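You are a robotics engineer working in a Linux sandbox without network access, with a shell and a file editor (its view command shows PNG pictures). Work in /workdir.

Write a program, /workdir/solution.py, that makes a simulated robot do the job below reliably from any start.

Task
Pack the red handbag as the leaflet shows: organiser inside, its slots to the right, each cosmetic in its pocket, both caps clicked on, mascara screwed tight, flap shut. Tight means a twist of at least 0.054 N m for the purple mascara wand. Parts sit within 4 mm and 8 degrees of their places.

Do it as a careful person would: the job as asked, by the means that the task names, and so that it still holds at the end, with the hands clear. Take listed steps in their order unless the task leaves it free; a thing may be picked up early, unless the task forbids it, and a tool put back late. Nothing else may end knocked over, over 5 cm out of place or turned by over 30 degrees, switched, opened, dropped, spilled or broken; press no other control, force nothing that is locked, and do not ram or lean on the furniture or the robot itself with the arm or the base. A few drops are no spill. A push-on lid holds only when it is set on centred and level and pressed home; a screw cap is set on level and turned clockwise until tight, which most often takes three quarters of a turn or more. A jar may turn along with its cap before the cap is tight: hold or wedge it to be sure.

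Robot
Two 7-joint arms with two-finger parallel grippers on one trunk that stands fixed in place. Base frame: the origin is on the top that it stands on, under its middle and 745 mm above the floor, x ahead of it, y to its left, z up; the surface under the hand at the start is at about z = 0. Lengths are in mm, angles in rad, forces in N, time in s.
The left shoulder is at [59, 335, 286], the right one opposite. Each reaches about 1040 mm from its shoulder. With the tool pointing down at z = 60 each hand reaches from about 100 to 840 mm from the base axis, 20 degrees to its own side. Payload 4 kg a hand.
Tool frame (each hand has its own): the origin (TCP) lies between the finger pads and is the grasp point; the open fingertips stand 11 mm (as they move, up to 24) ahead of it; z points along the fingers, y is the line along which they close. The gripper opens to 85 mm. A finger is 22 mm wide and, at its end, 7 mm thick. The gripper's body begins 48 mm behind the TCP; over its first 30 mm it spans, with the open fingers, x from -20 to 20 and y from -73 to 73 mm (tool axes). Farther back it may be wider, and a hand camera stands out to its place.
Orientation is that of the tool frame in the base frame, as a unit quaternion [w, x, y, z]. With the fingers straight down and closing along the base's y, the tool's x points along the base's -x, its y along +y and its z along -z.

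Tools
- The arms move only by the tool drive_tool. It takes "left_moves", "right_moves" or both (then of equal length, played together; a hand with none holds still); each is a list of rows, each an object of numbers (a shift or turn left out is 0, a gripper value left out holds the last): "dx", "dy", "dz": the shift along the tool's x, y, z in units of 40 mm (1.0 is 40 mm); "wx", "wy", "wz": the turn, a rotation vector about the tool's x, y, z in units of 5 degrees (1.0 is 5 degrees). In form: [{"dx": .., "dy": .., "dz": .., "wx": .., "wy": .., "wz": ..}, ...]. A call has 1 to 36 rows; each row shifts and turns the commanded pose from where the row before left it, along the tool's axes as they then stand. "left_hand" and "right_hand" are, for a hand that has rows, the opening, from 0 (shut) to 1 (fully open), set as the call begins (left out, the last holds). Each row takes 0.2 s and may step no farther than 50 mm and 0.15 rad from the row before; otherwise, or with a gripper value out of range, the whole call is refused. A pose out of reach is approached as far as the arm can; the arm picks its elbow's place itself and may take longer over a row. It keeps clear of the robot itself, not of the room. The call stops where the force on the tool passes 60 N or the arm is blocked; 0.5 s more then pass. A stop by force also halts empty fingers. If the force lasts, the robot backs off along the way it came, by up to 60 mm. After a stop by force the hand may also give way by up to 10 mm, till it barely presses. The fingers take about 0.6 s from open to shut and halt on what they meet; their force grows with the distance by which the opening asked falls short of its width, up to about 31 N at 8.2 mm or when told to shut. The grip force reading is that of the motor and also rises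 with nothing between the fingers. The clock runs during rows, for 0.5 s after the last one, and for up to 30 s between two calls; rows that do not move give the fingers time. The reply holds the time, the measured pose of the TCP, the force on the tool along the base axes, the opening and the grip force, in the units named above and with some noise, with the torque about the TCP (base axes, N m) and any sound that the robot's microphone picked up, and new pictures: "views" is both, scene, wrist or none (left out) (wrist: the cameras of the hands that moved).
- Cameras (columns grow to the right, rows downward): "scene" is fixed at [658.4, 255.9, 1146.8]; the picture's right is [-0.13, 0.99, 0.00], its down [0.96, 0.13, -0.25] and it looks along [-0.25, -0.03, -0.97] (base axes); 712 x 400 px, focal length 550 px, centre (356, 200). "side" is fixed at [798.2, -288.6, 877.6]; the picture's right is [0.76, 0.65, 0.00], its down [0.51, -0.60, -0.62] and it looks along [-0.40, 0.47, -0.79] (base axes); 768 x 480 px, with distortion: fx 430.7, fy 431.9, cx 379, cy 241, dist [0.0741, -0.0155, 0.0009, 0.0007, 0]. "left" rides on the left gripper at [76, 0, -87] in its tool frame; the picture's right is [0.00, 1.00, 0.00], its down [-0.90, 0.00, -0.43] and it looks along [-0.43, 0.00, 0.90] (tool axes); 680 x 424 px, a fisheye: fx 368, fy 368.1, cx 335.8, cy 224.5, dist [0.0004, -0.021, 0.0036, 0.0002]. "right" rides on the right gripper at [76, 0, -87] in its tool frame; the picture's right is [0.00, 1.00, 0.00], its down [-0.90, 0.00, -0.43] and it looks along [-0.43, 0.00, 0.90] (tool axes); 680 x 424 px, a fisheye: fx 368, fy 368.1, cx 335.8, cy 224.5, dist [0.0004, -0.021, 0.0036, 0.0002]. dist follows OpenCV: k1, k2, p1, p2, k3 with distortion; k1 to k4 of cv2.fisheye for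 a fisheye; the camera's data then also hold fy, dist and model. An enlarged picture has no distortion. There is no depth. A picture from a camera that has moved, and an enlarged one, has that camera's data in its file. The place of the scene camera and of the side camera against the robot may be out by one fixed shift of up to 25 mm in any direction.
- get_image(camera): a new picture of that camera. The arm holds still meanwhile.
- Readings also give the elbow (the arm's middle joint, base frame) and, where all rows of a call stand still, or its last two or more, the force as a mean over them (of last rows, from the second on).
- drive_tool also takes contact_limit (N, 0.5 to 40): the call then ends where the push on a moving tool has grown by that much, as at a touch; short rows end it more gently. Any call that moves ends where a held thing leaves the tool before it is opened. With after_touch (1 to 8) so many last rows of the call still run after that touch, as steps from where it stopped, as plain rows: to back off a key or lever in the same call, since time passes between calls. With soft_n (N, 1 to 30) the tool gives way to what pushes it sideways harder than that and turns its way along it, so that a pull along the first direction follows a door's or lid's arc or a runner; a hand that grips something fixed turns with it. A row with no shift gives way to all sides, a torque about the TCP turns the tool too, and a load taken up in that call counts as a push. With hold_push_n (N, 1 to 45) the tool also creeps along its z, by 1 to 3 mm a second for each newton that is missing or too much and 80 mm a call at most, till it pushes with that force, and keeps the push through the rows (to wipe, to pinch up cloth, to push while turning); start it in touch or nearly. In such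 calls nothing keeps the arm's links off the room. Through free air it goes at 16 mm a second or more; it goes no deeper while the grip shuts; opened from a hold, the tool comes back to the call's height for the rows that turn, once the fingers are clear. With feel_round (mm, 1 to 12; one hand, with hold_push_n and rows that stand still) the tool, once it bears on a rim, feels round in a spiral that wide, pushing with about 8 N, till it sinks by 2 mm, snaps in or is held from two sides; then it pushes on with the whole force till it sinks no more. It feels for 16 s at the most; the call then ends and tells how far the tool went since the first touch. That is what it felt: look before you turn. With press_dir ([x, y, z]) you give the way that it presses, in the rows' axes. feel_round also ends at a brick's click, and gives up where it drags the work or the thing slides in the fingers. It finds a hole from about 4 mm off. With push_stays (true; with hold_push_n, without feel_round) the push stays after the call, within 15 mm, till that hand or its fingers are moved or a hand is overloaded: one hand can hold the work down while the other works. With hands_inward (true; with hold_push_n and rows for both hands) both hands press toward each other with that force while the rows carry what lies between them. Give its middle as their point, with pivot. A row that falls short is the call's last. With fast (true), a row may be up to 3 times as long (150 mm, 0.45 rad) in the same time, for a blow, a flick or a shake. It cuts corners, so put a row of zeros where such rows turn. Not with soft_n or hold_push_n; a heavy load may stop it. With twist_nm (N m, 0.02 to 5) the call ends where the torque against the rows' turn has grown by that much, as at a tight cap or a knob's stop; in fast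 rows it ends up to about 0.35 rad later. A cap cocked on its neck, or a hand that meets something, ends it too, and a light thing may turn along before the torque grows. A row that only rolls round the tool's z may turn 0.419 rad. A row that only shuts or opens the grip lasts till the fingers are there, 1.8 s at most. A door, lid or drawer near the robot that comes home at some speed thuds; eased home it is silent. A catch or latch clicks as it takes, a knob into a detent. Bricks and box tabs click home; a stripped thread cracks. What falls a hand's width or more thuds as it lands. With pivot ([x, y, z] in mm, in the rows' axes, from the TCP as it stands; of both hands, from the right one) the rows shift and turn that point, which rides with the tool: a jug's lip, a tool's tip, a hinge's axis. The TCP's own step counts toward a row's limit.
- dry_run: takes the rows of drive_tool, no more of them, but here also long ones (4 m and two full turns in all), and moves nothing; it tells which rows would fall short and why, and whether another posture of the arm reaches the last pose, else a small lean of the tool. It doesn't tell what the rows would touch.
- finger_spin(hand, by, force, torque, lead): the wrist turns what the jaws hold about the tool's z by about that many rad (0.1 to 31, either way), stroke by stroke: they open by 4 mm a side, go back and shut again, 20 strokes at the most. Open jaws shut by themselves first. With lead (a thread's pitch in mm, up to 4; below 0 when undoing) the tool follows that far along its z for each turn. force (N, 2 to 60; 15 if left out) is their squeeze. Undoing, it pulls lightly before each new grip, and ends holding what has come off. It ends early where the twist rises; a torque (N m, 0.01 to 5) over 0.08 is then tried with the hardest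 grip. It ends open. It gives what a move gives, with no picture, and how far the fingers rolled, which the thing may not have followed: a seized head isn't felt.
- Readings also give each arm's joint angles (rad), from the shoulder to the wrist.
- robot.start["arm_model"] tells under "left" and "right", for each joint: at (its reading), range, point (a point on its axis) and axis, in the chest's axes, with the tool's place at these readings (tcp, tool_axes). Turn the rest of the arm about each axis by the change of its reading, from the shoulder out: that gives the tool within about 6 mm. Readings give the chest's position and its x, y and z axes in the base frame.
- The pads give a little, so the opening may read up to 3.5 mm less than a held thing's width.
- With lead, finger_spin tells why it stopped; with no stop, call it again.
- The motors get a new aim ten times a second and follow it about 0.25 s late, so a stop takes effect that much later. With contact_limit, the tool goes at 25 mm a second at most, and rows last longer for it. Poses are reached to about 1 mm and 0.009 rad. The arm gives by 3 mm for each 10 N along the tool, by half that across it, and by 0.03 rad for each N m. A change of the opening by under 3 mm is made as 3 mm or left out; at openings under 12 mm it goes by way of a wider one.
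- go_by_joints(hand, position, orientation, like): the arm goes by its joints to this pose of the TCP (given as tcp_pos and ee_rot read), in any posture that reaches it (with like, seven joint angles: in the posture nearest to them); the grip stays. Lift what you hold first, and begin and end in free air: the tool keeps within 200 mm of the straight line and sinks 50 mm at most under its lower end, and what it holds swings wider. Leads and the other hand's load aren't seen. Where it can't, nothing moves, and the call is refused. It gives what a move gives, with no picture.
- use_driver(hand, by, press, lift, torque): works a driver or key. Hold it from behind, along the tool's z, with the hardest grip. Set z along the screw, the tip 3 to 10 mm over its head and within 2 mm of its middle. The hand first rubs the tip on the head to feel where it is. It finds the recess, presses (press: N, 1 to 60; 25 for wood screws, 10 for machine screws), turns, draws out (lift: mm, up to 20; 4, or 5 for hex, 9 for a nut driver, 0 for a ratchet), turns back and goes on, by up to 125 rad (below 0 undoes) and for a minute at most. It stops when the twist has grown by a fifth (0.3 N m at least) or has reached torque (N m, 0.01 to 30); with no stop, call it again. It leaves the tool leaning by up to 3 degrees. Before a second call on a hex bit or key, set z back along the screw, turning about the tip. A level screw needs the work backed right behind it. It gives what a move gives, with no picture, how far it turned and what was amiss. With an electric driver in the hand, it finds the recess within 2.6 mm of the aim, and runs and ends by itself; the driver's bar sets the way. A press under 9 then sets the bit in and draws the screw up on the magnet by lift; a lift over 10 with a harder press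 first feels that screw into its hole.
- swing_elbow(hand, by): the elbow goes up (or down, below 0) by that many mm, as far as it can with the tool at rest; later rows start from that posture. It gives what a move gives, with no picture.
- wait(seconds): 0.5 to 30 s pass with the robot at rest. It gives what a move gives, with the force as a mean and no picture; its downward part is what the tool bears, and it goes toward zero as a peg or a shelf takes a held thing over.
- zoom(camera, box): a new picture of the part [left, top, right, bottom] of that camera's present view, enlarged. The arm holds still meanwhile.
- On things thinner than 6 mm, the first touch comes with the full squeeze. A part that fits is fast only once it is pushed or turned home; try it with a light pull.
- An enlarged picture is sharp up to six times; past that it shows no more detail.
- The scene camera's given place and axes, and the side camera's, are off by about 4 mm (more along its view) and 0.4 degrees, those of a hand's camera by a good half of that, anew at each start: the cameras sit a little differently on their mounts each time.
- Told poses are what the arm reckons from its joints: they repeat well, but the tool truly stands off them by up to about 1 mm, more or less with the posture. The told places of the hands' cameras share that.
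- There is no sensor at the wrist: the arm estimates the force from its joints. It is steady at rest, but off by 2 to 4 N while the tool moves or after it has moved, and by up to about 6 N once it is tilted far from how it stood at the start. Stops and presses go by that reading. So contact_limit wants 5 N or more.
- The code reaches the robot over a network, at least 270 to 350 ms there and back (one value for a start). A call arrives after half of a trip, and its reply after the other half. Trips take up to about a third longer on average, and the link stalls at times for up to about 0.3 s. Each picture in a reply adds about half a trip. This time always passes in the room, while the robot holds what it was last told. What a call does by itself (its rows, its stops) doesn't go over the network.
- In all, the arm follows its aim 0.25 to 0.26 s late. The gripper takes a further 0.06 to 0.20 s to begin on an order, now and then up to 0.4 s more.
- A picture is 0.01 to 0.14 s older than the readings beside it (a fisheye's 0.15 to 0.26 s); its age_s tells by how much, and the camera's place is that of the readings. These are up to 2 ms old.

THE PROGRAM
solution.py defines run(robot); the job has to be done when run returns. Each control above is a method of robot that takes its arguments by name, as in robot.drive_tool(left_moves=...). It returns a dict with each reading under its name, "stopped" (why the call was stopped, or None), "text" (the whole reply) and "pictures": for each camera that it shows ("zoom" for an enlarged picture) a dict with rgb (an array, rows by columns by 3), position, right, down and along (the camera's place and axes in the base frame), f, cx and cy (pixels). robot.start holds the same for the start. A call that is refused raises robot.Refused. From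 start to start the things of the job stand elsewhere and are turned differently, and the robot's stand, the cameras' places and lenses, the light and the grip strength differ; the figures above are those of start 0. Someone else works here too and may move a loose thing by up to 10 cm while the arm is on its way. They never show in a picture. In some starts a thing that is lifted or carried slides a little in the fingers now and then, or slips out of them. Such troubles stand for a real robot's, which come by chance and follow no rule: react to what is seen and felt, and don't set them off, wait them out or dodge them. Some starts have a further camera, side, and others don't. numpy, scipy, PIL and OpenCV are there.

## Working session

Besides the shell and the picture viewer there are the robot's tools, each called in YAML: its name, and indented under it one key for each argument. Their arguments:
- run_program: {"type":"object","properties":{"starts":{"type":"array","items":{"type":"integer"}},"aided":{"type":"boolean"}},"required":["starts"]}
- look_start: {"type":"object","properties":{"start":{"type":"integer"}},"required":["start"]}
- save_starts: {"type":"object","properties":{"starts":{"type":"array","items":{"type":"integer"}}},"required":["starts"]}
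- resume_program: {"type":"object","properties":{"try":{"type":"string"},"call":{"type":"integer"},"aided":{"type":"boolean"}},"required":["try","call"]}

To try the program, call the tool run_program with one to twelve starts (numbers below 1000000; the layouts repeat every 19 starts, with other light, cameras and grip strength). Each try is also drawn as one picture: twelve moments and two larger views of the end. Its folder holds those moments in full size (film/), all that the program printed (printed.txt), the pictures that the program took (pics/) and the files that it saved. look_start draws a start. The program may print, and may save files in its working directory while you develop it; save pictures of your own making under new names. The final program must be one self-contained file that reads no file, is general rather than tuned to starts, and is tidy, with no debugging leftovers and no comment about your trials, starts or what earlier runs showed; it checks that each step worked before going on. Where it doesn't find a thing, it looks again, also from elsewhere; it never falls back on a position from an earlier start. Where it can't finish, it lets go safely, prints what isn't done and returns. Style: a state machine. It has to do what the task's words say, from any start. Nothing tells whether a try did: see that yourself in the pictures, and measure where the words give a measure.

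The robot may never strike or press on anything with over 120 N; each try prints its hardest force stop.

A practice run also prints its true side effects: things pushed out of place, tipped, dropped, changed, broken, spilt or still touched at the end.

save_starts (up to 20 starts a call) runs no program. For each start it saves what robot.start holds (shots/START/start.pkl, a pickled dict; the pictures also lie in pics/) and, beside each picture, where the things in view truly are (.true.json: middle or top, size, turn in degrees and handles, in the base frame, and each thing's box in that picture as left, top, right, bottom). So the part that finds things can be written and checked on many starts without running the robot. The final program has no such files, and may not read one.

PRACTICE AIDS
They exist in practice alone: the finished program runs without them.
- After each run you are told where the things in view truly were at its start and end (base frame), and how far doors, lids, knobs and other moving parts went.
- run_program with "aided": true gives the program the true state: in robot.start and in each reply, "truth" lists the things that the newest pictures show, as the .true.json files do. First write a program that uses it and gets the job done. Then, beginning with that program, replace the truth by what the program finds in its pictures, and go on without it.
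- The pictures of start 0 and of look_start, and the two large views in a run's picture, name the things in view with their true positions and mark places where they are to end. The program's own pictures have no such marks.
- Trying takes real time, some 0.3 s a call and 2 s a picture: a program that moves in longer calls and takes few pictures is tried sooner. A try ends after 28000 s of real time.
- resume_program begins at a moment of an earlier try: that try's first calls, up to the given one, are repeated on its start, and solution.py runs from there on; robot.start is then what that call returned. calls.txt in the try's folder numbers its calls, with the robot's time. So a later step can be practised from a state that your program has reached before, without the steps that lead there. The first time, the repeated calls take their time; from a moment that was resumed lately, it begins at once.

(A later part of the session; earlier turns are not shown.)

run_program:
  starts: [16]
  aided: true

```text
start 16: the program ran to its end; ended at 3 s after 5 calls; force stops 0; side effects: none; picture: runs/002_start16/film.png
truly, at the start (base frame, mm): red handbag middle [355.0, 291.0, 80.0], turned 89.0 degrees; beige organiser middle [244.0, 36.0, 72.0], turned 89.0 degrees; gold lipstick middle [494.0, -106.0, 36.0], turned -125.0 degrees; purple mascara middle [364.0, 31.0, 41.0], turned 89.0 degrees; teal perfume spray middle [514.0, 154.0, 40.0], turned 125.0 degrees; orange serum bottle middle [419.0, 490.0, 69.0], turned 89.0 degrees; pink highlighter carton middle [310.0, 512.0, 46.0], turned 89.0 degrees; black blusher compact middle [311.0, 592.0, 40.0], turned 89.0 degrees; gold lipstick cap middle [420.0, -101.0, 10.0], turned 124.0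 degrees; purple mascara wand middle [444.0, 29.0, 70.0], turned 89.0 degrees; teal perfume cap middle [446.0, 99.0, 35.0], turned 89.0 degrees; steel wand stand middle [444.0, 29.0, 49.0], turned 89.0 degrees; red handbag flap middle [245.0, 294.0, 163.0], turned to 172.0 degrees (shut 0.0, open 172.0); white work board middle [345.0, 292.0, 11.0], turned 89.0 degrees
truly, at the end (base frame, mm): red handbag middle [355.0, 291.0, 80.0], turned 89.0 degrees; beige organiser middle [244.0, 36.0, 72.0], turned 89.0 degrees; gold lipstick middle [494.0, -106.0, 36.0], turned -125.0 degrees; purple mascara middle [364.0, 31.0, 41.0], turned 89.0 degrees; teal perfume spray middle [514.0, 154.0, 40.0], turned 125.0 degrees; orange serum bottle middle [419.0, 490.0, 69.0], turned 89.0 degrees; pink highlighter carton middle [310.0, 512.0, 46.0], turned 89.0 degrees; black blusher compact middle [311.0, 592.0, 40.0], turned 89.0 degrees; gold lipstick cap middle [420.0, -101.0, 10.0], turned 124.0 degrees; purple mascara wand middle [444.0, 29.0, 70.0], turned 89.0 degrees; teal perfume cap middle [446.0, 99.0, 35.0], turned 89.0 degrees; steel wand stand middle [444.0, 29.0, 49.0], turned 89.0 degrees; red handbag flap middle [245.0, 294.0, 163.0], turned to 172.0 degrees (shut 0.0, open 172.0); white work board middle [345.0, 292.0, 11.0], turned 89.0 degrees
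truly, parts that move: red handbag flap turns from 0 (shut) to 172 (open) degrees: 172 at the start, 172 to 172 on the way, 172 at the end
 89.0, 'tilt': 0, 'foot_top_z': [10.0, 70.0]}, {'name': 'gold lipstick cap', 'centre': [420.0, -101.0, 10.0], 'size': [19.0, 19.0, 42.0], 'yaw': 124.0, 'tilt': 90, 'foot_top_z': [0.0, 19.0]}, {'name': 'purple mascara wand', 'centre': [444.0, 29.0, 70.0], 'size': [16.0, 16.0, 83.0], 'yaw': 89.0, 'tilt': 0, 'foot_top_z': [28.0, 111.0]}, {'name': 'teal perfume cap', 'centre': [446.0, 99.0, 35.0], 'size': [23.0, 23.0, 26.0], 'yaw': 89.0, 'tilt': 0, 'foot_top_z': [22.0, 48.0]}, {'name': 'steel wand stand', 'centre': [444.0, 29.0, 49.0], 'size': [44.0, 44.0, 54.0], 'yaw': 89.0, 'tilt': 0, 'foot_top_z': [22.0, 76.0]}, {'name': 'red handbag flap', 'centre': [245.0, 294.0, 163.0], 'handles': [[216.0, 294.0, 216.0]], 'moves': 'turns', 'axis': [-0.02, -1.0, 0.0], 'pivot': [309.0, 292.0, 140.0], 'now': 172.0, 'shut_open': [0.0, 172.0]}, {'name': 'white work board', 'centre': [345.0, 292.0, 11.0], 'size': [760.0, 320.0, 22.0], 'yaw': 89.0, 'tilt': 0, 'foot_top_z': [0.0, 22.0]}]
6.67 times; it has an f, cx and cy of its own {'position': array([ 839.7,  456.3, 1520.7]), 'right': array([-0.2556,  0.9668,  0.    ]), 'down': array([ 0.9126,  0.2413, -0.3301]), 'along': array([-0.3192, -0.0844, -0.9439]), 'f': 3663.3, 'cx': -504.0, 'cy': 1033.3, 'age_s': 0.052, 'rgb': (400, 712, 3)}
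5.71 times; it has an f, cx and cy of its own {'position': array([ 839.7,  456.3, 1520.7]), 'right': array([-0.2556,  0.9668,  0.    ]), 'down': array([ 0.9126,  0.2413, -0.3301]), 'along': array([-0.3192, -0.0844, -0.9439]), 'f': 3140.0, 'cx': -809.7, 'cy': 857.1, 'age_s': 0.064, 'rgb': (400, 712, 3)}
6.67 times; it has an f, cx and cy of its own {'position': array([ 839.7,  456.3, 1520.7]), 'right': array([-0.2556,  0.9668,  0.    ]), 'down': array([ 0.9126,  0.2413, -0.3301]), 'along': array([-0.3192, -0.0844, -0.9439]), 'f': 3663.3, 'cx': -470.7, 'cy': 733.3, 'age_s': 0.056, 'rgb': (400, 712, 3)}
5.71 times; it has an f, cx and cy of its own {'position': array([ 839.7,  456.3, 1520.7]), 'right': array([-0.2556,  0.9668,  0.    ]), 'down': array([ 0.9126,  0.2413, -0.3301]), 'along': array([-0.3192, -0.0844, -0.9439]), 'f': 3140.0, 'cx': -752.6, 'cy': 571.4, 'age_s': 0.108, 'rgb': (400, 712, 3)}
3.08 times; it has an f, cx and cy of its own {'position': array([ 839.7,  456.3, 1520.7]), 'right': array([-0.2556,  0.9668,  0.    ]), 'down': array([ 0.9126,  0.2413, -0.3301]), 'along': array([-0.3192, -0.0844, -0.9439]), 'f': 1690.8, 'cx': -156.3, 'cy': 492.3, 'age_s': 0.07, 'rgb': (400, 712, 3)}
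```

```bash
cd /workdir; ls -R runs | head -60; head -c 1500 runs/002_start16/printed.txt; cat runs/002_start16/calls.txt
```

```text
runs:
002_start16

runs/002_start16:
calls.txt
film
film.png
pics
printed.txt
solution.py

runs/002_start16/film:
00_0s.png
01_0s.png
02_0s.png
03_0s.png
04_0s.png
05_0s.png
06_3s.png
07_3s.png
08_3s.png
09_3s.png
10_3s.png
11_3s.png

runs/002_start16/pics:
000_left.json
000_left.png
000_right.json
000_right.png
000_scene.json
000_scene.png
000_side.json
000_side.png
001_zoom.json
001_zoom.png
002_zoom.json
002_zoom.png
003_zoom.json
003_zoom.png
004_zoom.json
004_zoom.png
005_zoom.json
005_zoom.png
/workdir/runs/002_start16 ['Refused', 'start']
['stopped', 'text', 't', 'left_tcp_pos', 'left_ee_rot', 'left_contact_force', 'left_moment', 'left_opening', 'left_gripper_force', 'left_joint angles', 'left_elbow', 'right_tcp_pos', 'right_ee_rot', 'right_contact_force', 'right_moment', 'right_opening', 'right_gripper_force', 'right_joint angles', 'right_elbow', 'chest position', 'chest axes', 'truth', 'pictures', 'arm_model']
[{'name': 'red handbag', 'centre': [355.0, 291.0, 80.0], 'size': [250.0, 90.0, 115.0], 'yaw': 89.0, 'tilt': 0, 'foot_top_z': [22.0, 137.0]}, {'name': 'beige organiser', 'centre': [244.0, 36.0, 72.0], 'size': [232.0, 66.0, 100.0], 'yaw': 89.0, 'tilt': 0, 'foot_top_z': [22.0, 122.0]}, {'name': 'gold lipstick', 'centre': [494.0, -106.0, 36.0], 'size': [19.0, 19.0, 71.0], 'yaw': -125.0, 'tilt': 0, 'foot_top_z': [0.0, 71.0]}, {'name': 'purple mascara', 'centre': [364.0, 31.0, 41.0], 'size': [16.0, 16.0, 62.0], 'yaw': 89.0, 'tilt': 0, 'foot_top_z': [10.0, 72.0]}, {'name': 'teal perfume spray', 'centre': [514.0, 154.0, 40.0], 'size': [23.0, 23.0, 80.0], 'yaw': 125.0, 'tilt': 0, 'foot_top_z': [0.0, 80.0]}, {'name': 'orange serum bottle',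 'centre': [419.0, 490.0, 69.0], 'size': [28.0, 28.0, 93.0], 'yaw': 89.0, 'tilt': 0, 'foot_top_z': [22.0, 115.0]}, {'name': 'pink highlighter carton', 'centre': [310.0, 512.0, 46.0], 'size': [16.0, 46.0, 72.0], 'yaw': 89.0, 'tilt': 0, 'foot_top_z': [10.0, 82.0]}, {'name': 'black blusher compact', 'centre': [311.0, 592.0, 40.0], 'si1 0.3 s zoom
2 0.9 s zoom
3 1.5 s zoom
4 2.1 s zoom
5 2.7 s zoom
```

View /workdir/runs/002_start16/film.png

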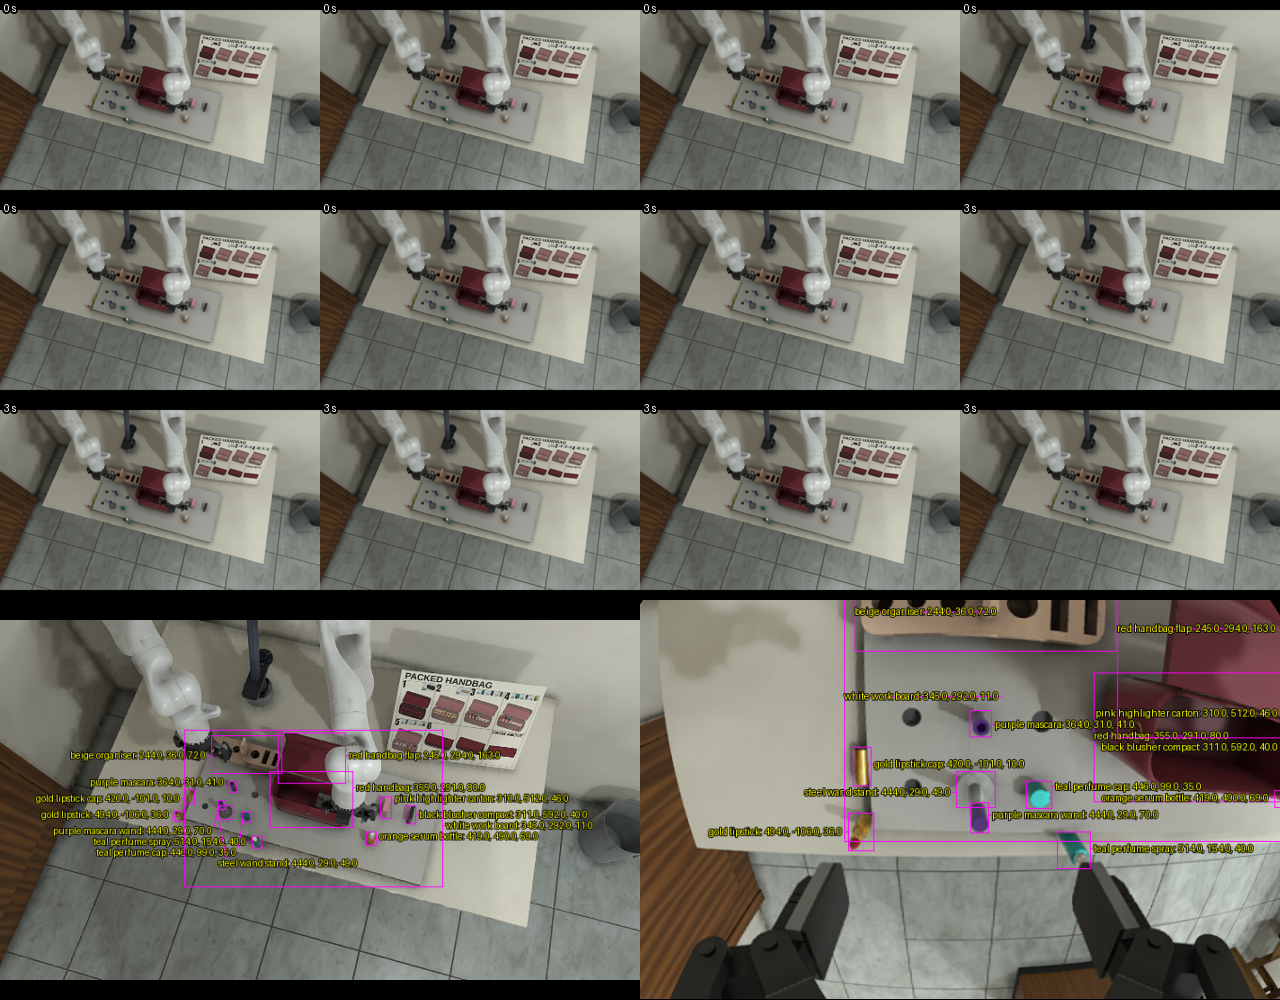

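```bash
cd /workdir; python3 -c "
import cv2,numpy as np
I=[cv2.imread(f'runs/002_start16/pics/00{i}_zoom.png') for i in range(1,6)]
cv2.imwrite('my/a.png',cv2.resize(np.vstack([np.hstack(I[:2]),np.hstack(I[2:4])]),None,fx=1.35,fy=1.35,interpolation=cv2.INTER_CUBIC))
"
```

```text
(no output)
```

View /workdir/my/a.png

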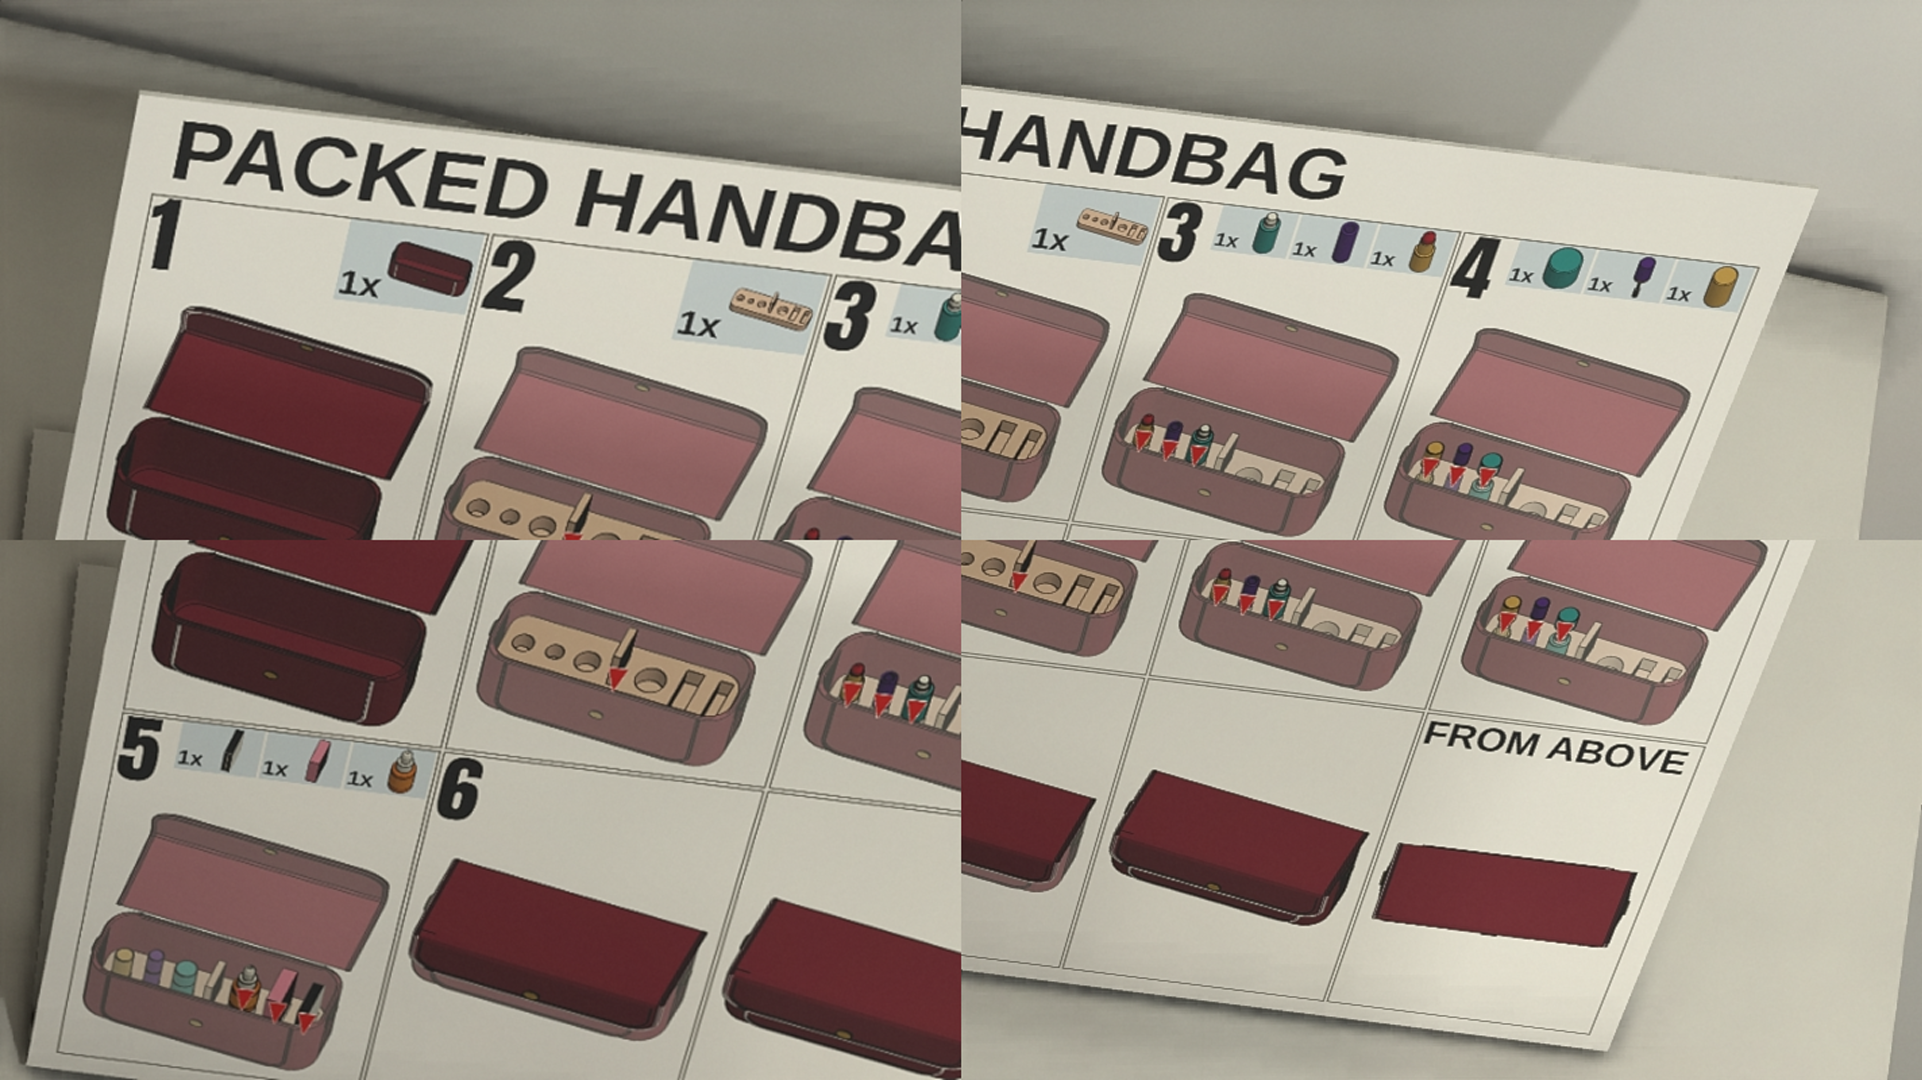

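```bash
cd /workdir; mkdir -p dev; cat > dev/base.py <<'E'
import numpy as np, cv2, pickle, time
from scipy.spatial.transform import Rotation as Rot
np.set_printoptions(precision=2,suppress=True,linewidth=200)
def q2R(q): return Rot.from_quat([q[1],q[2],q[3],q[0]]).as_matrix()
def R2q(R):
    q=Rot.from_matrix(R).as_quat(); return [float(q[3]),float(q[0]),float(q[1]),float(q[2])]
def Rz(a): return Rot.from_rotvec([0,0,a]).as_matrix()
def Rx(a): return Rot.from_rotvec([a,0,0]).as_matrix()
def Ry(a): return Rot.from_rotvec([0,a,0]).as_matrix()
DOWN=np.diag([-1.,1,-1])
def down(deg=0): return Rz(np.radians(deg))@DOWN
class Bot:
    def __init__(s,robot):
        s.r=robot; s.last=robot.start; s.shots=[]
    def call(s,name,**k):
        r=getattr(s.r,name)(**k)
        if 'left_tcp_pos' in r: s.last=r
        return r
    def pose(s,h): return np.array(s.last[h+'_tcp_pos'],float),q2R(s.last[h+'_ee_rot'])
    def rows(s,p0,R0,p1,R1,step=45,turn=0.14):
        rv=Rot.from_matrix(R0.T@R1).as_rotvec()
        n=max(1,int(np.ceil(max(np.linalg.norm(p1-p0)/step,np.linalg.norm(rv)/turn))))
        out=[];R=R0
        for i in range(n):
            d=R.T@(p1-p0)/n/40; w=np.degrees(rv/n)/5
            out.append(dict(zip(('dx','dy','dz','wx','wy','wz'),map(float,[*d,*w]))))
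            R=R@Rot.from_rotvec(rv/n).as_matrix()
        return out
    def move(s,h,p,R=None,step=45,turn=0.14,quiet=False,**k):
        p0,R0=s.pose(h); R=R0 if R is None else R; p=np.array(p,float)
        rows=s.rows(p0,R0,p,R,step,turn)
        for i in range(0,len(rows),36):
            r=s.call('drive_tool',**{h+'_moves':rows[i:i+36]},**k)
            if r['stopped']: break
        p1,R1=s.pose(h)
        if not quiet: print('move',h,p,'err',p1-p,np.degrees(Rot.from_matrix(R1@R.T).as_rotvec()),'F',r[h+'_contact_force'],'op',r[h+'_opening'],r[h+'_gripper_force'],r['stopped'],extra(r),'t',r['t'])
        return r
    def grip(s,h,mm,n=1,**k):
        r=s.call('drive_tool',**{h+'_moves':[{}]*n,h+'_hand':float(np.clip(mm/85,0,1))},**k)
        print('grip',h,mm,'->',r[h+'_opening'],r[h+'_gripper_force'],'F',r[h+'_contact_force'],extra(r)); return r
    def shot(s,cam,box=None,tag=''):
        r=s.call('get_image',camera=cam) if box is None else s.call('zoom',camera=cam,box=[float(b) for b in box])
        pic=dict(r['pictures'][cam if box is None else 'zoom'])
        pic['tag']=tag; pic['cam']=cam; pic['truth']=r.get('truth')
        pic['reading']={k:v for k,v in s.last.items() if k not in('pictures','truth','text')}
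        pickle.dump(pic,open('shot%03d.pkl'%len(s.shots),'wb')); s.shots.append(1)
        return pic
def extra(r):
    keep=[l for l in r['text'].split('\n') if not l.startswith(('t:','left_','right_','chest'))]
    return ' | '.join(keep)
def truth(r): return {t['name']:t for t in r['truth']}
E
cat > solution.py <<'E'
import sys; sys.path.insert(0,'/workdir/dev')
from base import *
def run(robot):
    b=Bot(robot)
    print(b.call('drive_tool',right_moves=[{}])['text'])
    # organiser from above and obliquely
    b.move('right',[330,32,220],down(0))
    b.move('right',[330,32,220],down(0))
    b.shot('right')
    b.move('right',[265,32,180],down(0)); b.shot('right')
    b.move('right',[330,32,170],down(0)@Ry(np.radians(25))); b.shot('right')
    b.move('right',[400,32,170],down(0)); b.shot('right'); b.shot('right',[200,60,480,240])
    b.move('right',[330,100,200],down(0)@Ry(np.radians(-20))); b.shot('right')
    b.move('right',[330,100,260],down(0))
    b.move('left',[400,290,260],down(0)); b.shot('left')
    b.move('left',[370,530,200],down(0)); b.shot('left')
    b.grip('left',20); b.shot('left')
    b.shot('side',[330,0,600,170])
    b.shot('side',[180,170,480,360])
E
```

```text
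(no output)
```

run_program:
  starts: [0]
  aided: true

```text
start 0: the program ran to its end; ended at 24 s after 22 calls; force stops 0; side effects: none; picture: runs/003_start0/film.png
truly, at the start (base frame, mm): red handbag middle [355.0, 292.0, 80.0], turned 90.0 degrees; beige organiser middle [251.0, 34.0, 72.0], turned 90.0 degrees; gold lipstick middle [371.0, -38.0, 46.0], turned 90.0 degrees; purple mascara middle [371.0, 32.0, 41.0], turned 90.0 degrees; teal perfume spray middle [523.0, 239.0, 40.0], turned 43.0 degrees; orange serum bottle middle [415.0, 493.0, 69.0], turned 90.0 degrees; pink highlighter carton middle [305.0, 512.0, 46.0], turned 90.0 degrees; black blusher compact middle [305.0, 592.0, 40.0], turned 90.0 degrees; gold lipstick cap middle [463.0, -108.0, 10.0], turned 120.0 degrees; purple mascara wand middle [451.0, 33.0, 70.0], turned 90.0 degrees; teal perfume cap middle [451.0, 103.0, 35.0], turned 90.0 degrees; steel wand stand middle [451.0, 33.0, 49.0], turned 90.0 degrees; red handbag flap middle [245.0, 292.0, 163.0], turned to 172.0 degrees (shut 0.0, open 172.0); white work board middle [345.0, 292.0, 11.0], turned 90.0 degrees; handbag leaflet middle [40.0, 615.0, 133.0], turned 81.0 degrees
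truly, at the end (base frame, mm): red handbag middle [355.0, 292.0, 80.0], turned 90.0 degrees; beige organiser middle [236.0, 130.0, 72.0], turned 91.0 degrees; gold lipstick middle [371.0, -38.0, 46.0], turned 90.0 degrees; purple mascara middle [371.0, 32.0, 41.0], turned 90.0 degrees; teal perfume spray middle [523.0, 239.0, 40.0], turned 43.0 degrees; orange serum bottle middle [415.0, 493.0, 69.0], turned 90.0 degrees; pink highlighter carton middle [305.0, 512.0, 46.0], turned 90.0 degrees; black blusher compact middle [305.0, 592.0, 40.0], turned 90.0 degrees; gold lipstick cap middle [463.0, -108.0, 10.0], turned 120.0 degrees; purple mascara wand middle [451.0, 33.0, 70.0], turned 90.0 degrees; teal perfume cap middle [451.0, 103.0, 35.0], turned 90.0 degrees; red handbag flap middle [245.0, 292.0, 163.0], turned to 172.0 degrees (shut 0.0, open 172.0); steel wand stand middle [451.0, 33.0, 49.0], turned 90.0 degrees; white work board middle [345.0, 292.0, 11.0], turned 90.0 degrees; handbag leaflet middle [40.0, 615.0, 133.0], turned 81.0 degrees
truly, parts that move: red handbag flap turns from 0 (shut) to 172 (open) degrees: 172 at the start, 172 to 172 on the way, 172 at the end
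t: 0.9
left_tcp_pos: [432.3, 570.3, 309.3]
left_ee_rot: [0.0, 0.001, 1.0, 0.0]
left_contact_force: [0.0, 0.0, 0.0]
left_mean force: [-0.01, 0.0, -0.02]
left_moment: [0.0, 0.0, 0.0]
left_opening: 85.2
left_gripper_force: 0.0
left_joint angles: [-0.244, 0.34, 0.475, 1.464, -0.155, 1.374, -2.414]
left_elbow: [198.0, 370.9, 681.0]
right_tcp_pos: [375.7, 12.3, 324.0]
right_ee_rot: [0.0, 0.001, 1.0, 0.0]
right_contact_force: [-0.2, 0.1, 0.1]
right_mean force: [-0.18, 0.15, 0.07]
right_moment: [-0.01, -0.02, 0.01]
right_opening: 85.2
right_gripper_force: 0.1
right_joint angles: [0.822, 0.377, 0.0, 1.333, 0.0, 1.433, 2.318]
right_elbow: [169.0, -219.9, 676.9]
right joints allow a turn about the tool's z of: [6.283, -0.873]
chest position: [0.0, -0.1, 285.8]
chest axes: [[1.0, 0.0, 0.0], [0.0, 1.0, 0.0], [0.0, 0.0, 1.0]]
move right [330.  32. 220.] err [0.2 0.3 0.2] [-0.11  0.   -0.11] F [0.5, 0.8, 1.7] op 85.2 0.0 None right joints allow a turn about the tool's z of: [6.283, -1.92] t 2.3
move right [330.  32. 220.] err [0.2 0.  0.2] [ 0.    0.   -0.11] F [0.7, 0.4, 2.0] op 85.2 0.1 None right joints allow a turn about the tool's z of: [6.283, -1.92] t 3.3
move right [265.  32. 180.] err [-0.3 -1.1 -0.3] [-0.11 -0.11  0.34] F [0.5, 1.2, 0.8] op 85.2 0.0 None right joints allow a turn about the tool's z of: [5.934, -2.094] t 5.0
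move right [330.  32. 170.] err [-0.1  0.3  0. ] [ 0.58  0.41 -0.01] F [-1.2, 0.3, 0.1] op 85.2 0.1 None right joints allow a turn about the tool's z of: [6.283, -1.745] t 7.0
move right [400.  32. 170.] err [0.1 0.8 0.5] [-0.34 -0.34 -0.23] F [-0.6, 0.7, 0.2] op 85.2 0.0 None right joints allow a turn about the tool's z of: [6.283, -1.571] t 9.0
move right [330. 100. 200.] err [-0.8 -0.7  0.3] [0.17 0.19 0.38] F [0.0, -0.6, 2.0] op 85.2 0.0 None right joints allow a turn about the tool's z of: [4.189, -1.745] t 11.4
move right [330. 100. 260.] err [ 0.8 -0.2 -0.8] [-0.34 -0.34 -0.11] F [-0.1, 1.3, -0.8] op 85.2 0.0 None right joints allow a turn about the tool's z of: [5.934, -1.047] t 13.2
move left [400. 290. 260.] err [0.1 0.6 0.1] [ 0.11 -0.11 -0.11] F [-0.6, 0.3, 0.7] op 85.2 0.1 None left joints allow a turn about the tool's z of: [6.283, 0.0] t 16.2
move left [370. 530. 200.] err [-0.6 -0.9 -1.1] [-0.23  0.11  0.34] F [2.2, 1.0, -0.5] op 85.2 0.1 None left joints allow a turn about the tool's z of: [5.76, -1.745] t 19.4
grip left 20 -> 19.5 0.0 F [2.0, 1.5, 0.0] left joints allow a turn about the tool's z of: [5.76, -1.745]
```

```bash
cd /workdir; cat > dev/mont.py <<'E'
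import sys,cv2,numpy as np,glob
def mont(files,out,cols=2,w=None,label=True):
    I=[cv2.imread(f) for f in files]
    w=w or max(i.shape[1] for i in I)
    I=[cv2.resize(i,(w,int(round(i.shape[0]*w/i.shape[1]))),interpolation=cv2.INTER_AREA if i.shape[1]>w else cv2.INTER_CUBIC) for i in I]
    h=max(i.shape[0] for i in I)
    I=[cv2.copyMakeBorder(i,0,h-i.shape[0],0,0,0) for i in I]
    if label:
        for i,f in zip(I,files): cv2.putText(i,f.split('/')[-1][:-4],(3,14),0,0.45,(0,255,255),1)
    while len(I)%cols: I.append(I[0]*0)
    cv2.imwrite(out,np.vstack([np.hstack(I[k:k+cols]) for k in range(0,len(I),cols)]))
if __name__=='__main__':
    run=glob.glob('/workdir/runs/%03d_*'%int(sys.argv[1]))[0]; cols=int(sys.argv[2]); w=int(sys.argv[3])
    fs=[]
    for a in sys.argv[4:]:
        if a.isdigit(): fs+=sorted(glob.glob(run+'/pics/%03d_*.png'%int(a)))
        else: fs+=sorted(glob.glob(run+'/'+a))
    mont(fs,'/workdir/my/a.png',cols,w)
E
ls runs/003_start0/pics | grep png | tr '\n' ' '; python3 dev/mont.py 3 2 900 1 2 3 4 5 6
```

```text
000_left.png 000_right.png 000_scene.png 000_side.png 004_right.png 006_right.png 009_right.png 011_right.png 012_zoom.png 015_right.png 018_left.png 021_left.png 024_left.png 025_zoom.png 026_zoom.png 
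```

View /workdir/my/a.png

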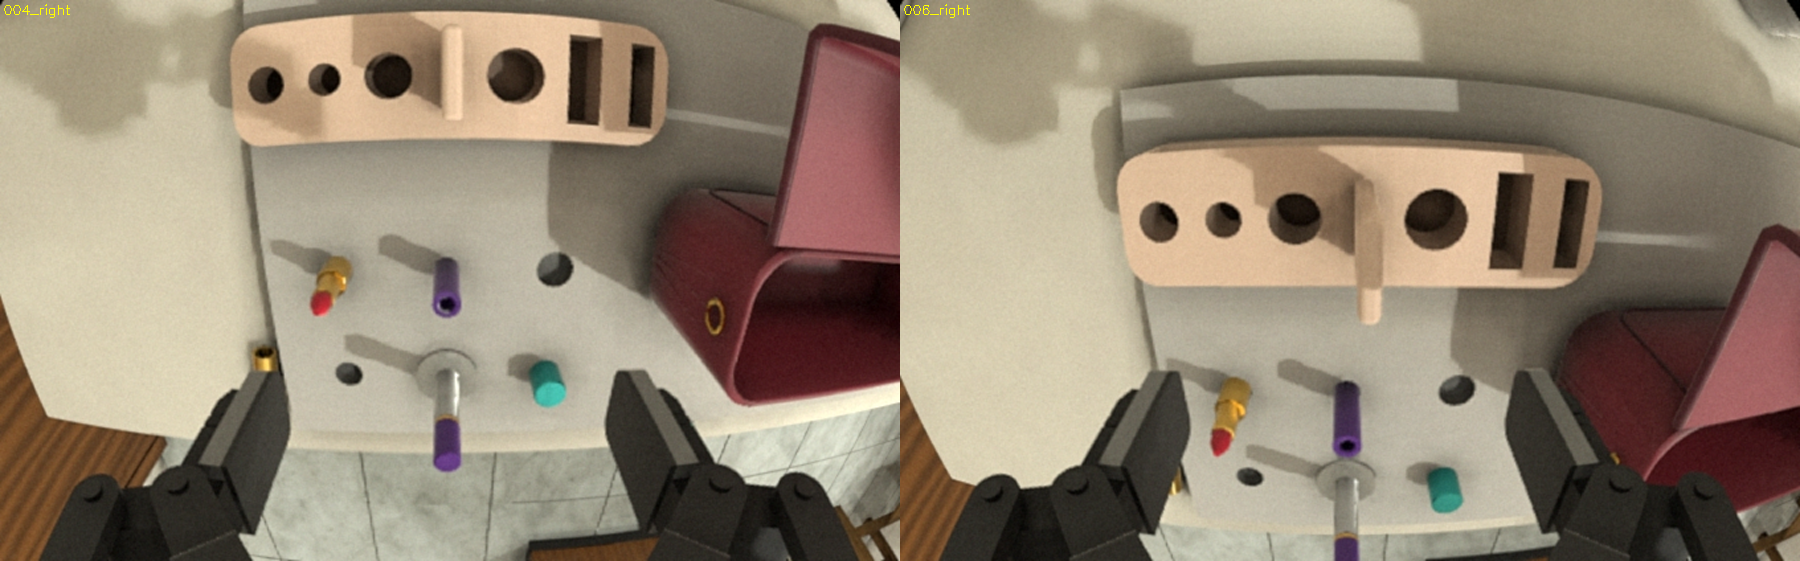

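```bash
cd /workdir; python3 dev/mont.py 3 3 660 9 11 12 15 18 21 24 25 26
```

```text
(no output)
```

View /workdir/my/a.png

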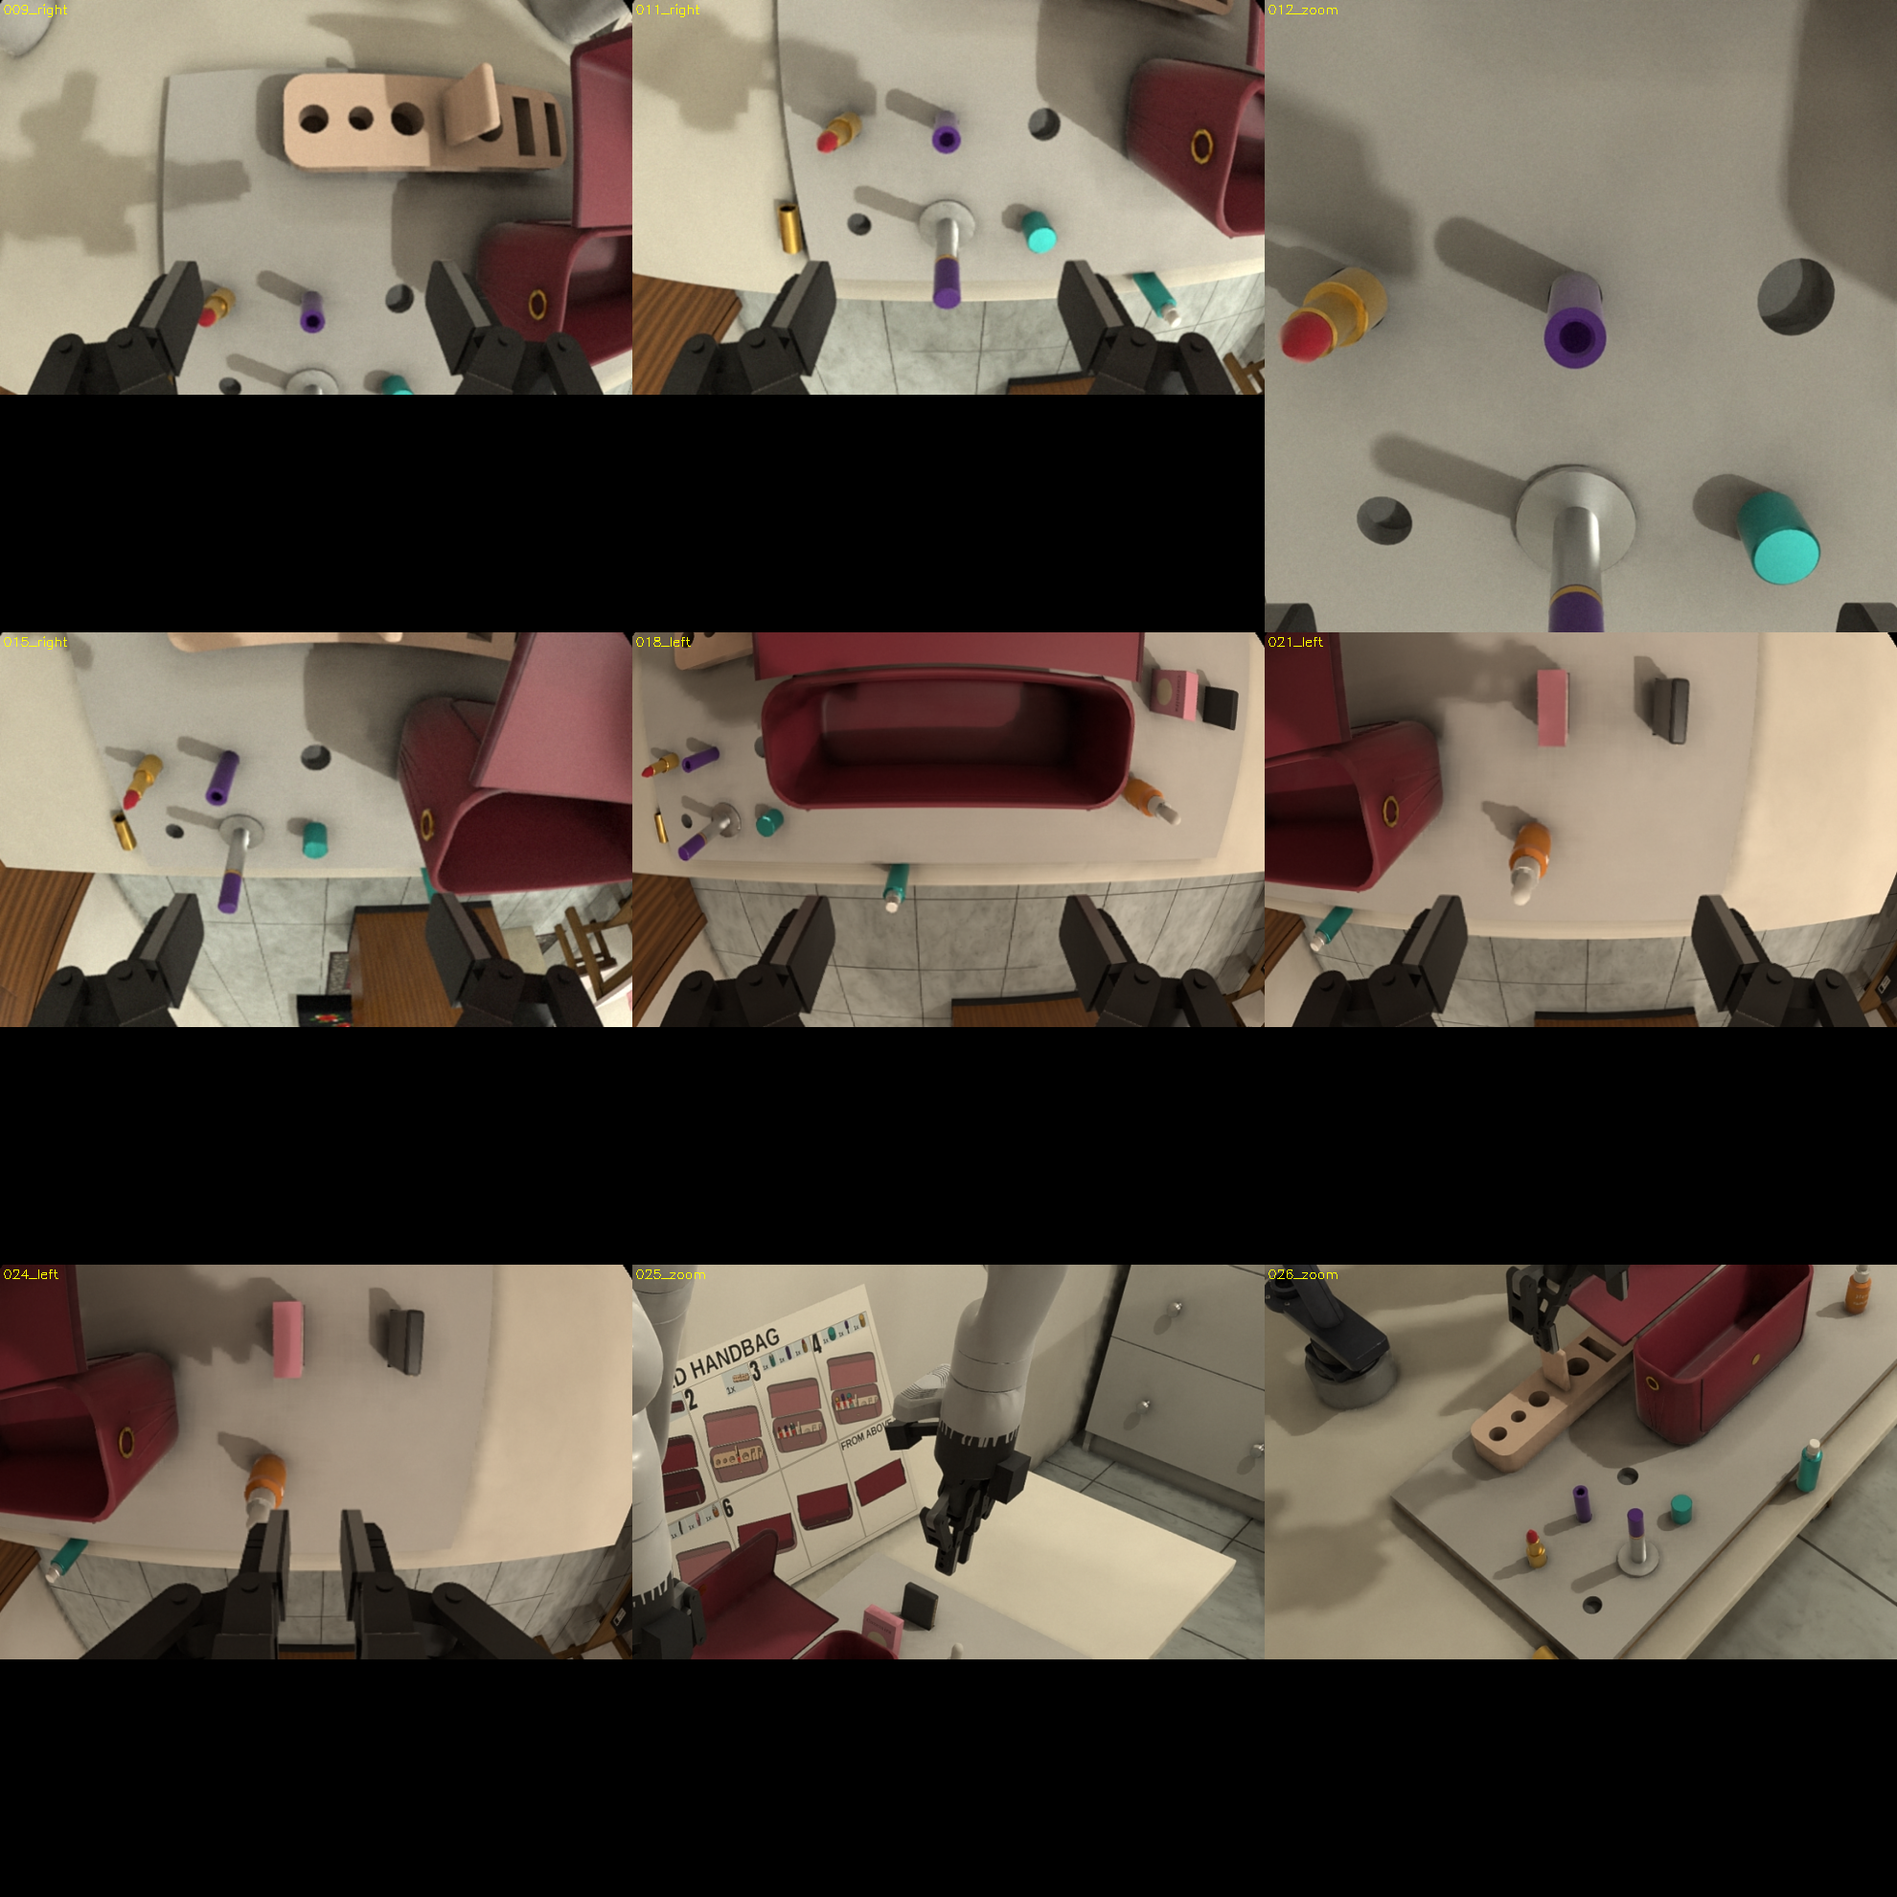

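```bash
cd /workdir; cat runs/003_start0/pics/012_zoom.json; echo; cat runs/003_start0/pics/011_right.json; echo; cat runs/003_start0/calls.txt | head -30
cat > solution.py <<'E'
import sys; sys.path.insert(0,'/workdir/dev')
from base import *
def toolR(z,xhint):
    z=np.array(z,float); z/=np.linalg.norm(z); x=np.array(xhint,float); x-=z*(x@z); x/=np.linalg.norm(x)
    return np.column_stack([x,np.cross(z,x),z])
def run(robot):
    b=Bot(robot)
    # right hand looks at things from several sides
    for yaw,p in ((0,[440,30,200]),(-60,[420,10,200]),(-120,[400,10,200]),(60,[420,60,220]),(0,[440,30,200])):
        b.move('right',p,down(yaw)); b.move('right',p,down(yaw)); b.shot('right',[140,10,540,330])
    b.move('right',[420,-150,250],down(0))
    b.move('left',[430,300,290],down(0))
    b.move('left',[420,290,230],down(0)); b.shot('left',[60,0,620,300])
    b.move('left',[330,290,300],down(0)); b.shot('left',[60,0,620,300])
    b.move('left',[380,540,230],down(0)); b.shot('left',[140,10,540,330])
    # left camera sees the right gripper square on
    b.move('left',[420,420,330],down(0))
    b.move('right',[420,100,400],down(90))
    RL=toolR([0,-0.9,0.43],[0,0.43,0.9]); 
    RL=toolR([0,-1,-0.0],[0,0,1])@Ry(np.radians(25.4))
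    print(robot.dry_run(left_moves=b.rows(*b.pose('left'),np.array([420,330,390.]),RL,1000,3))['text'])
    b.move('left',[420,330,390],RL)
    for o in (85,40,20,0):
        b.grip('right',o); b.shot('left',[190,60,490,360])
    b.move('right',[420,100,400],down(0))
    b.shot('left',[170,20,510,360])
E
```

```text
{"position": [323.3, 34.2, 257.0], "right": [0.0051, 1.0, -0.0056], "down": [0.9005, -0.0021, 0.4349], "along": [0.4349, -0.0072, -0.9005], "f": 786.6, "cx": 328.4, "cy": 523.0, "age_s": 0.198}
{"position": [323.4, 34.2, 257.0], "right": [0.005, 1.0, -0.0057], "down": [0.9005, -0.002, 0.435], "along": [0.4349, -0.0073, -0.9005], "f": 368.0, "cx": 335.8, "cy": 224.5, "fy": 368.1, "dist": [0.0004, -0.021, 0.0036, 0.0002], "model": "fisheye", "age_s": 0.201}
1 0.9 s drive_tool
2 2.3 s drive_tool
3 3.3 s drive_tool
4 3.6 s get_image
5 5.0 s drive_tool
6 5.2 s get_image
7 7.0 s drive_tool
8 7.3 s get_image
9 9.0 s drive_tool
10 9.3 s get_image
11 9.7 s zoom
12 11.4 s drive_tool
13 11.7 s get_image
14 13.2 s drive_tool
15 16.2 s drive_tool
16 16.5 s get_image
17 19.4 s drive_tool
18 19.7 s get_image
19 22.2 s drive_tool
20 22.4 s get_image
21 22.9 s zoom
22 23.3 s zoom
```

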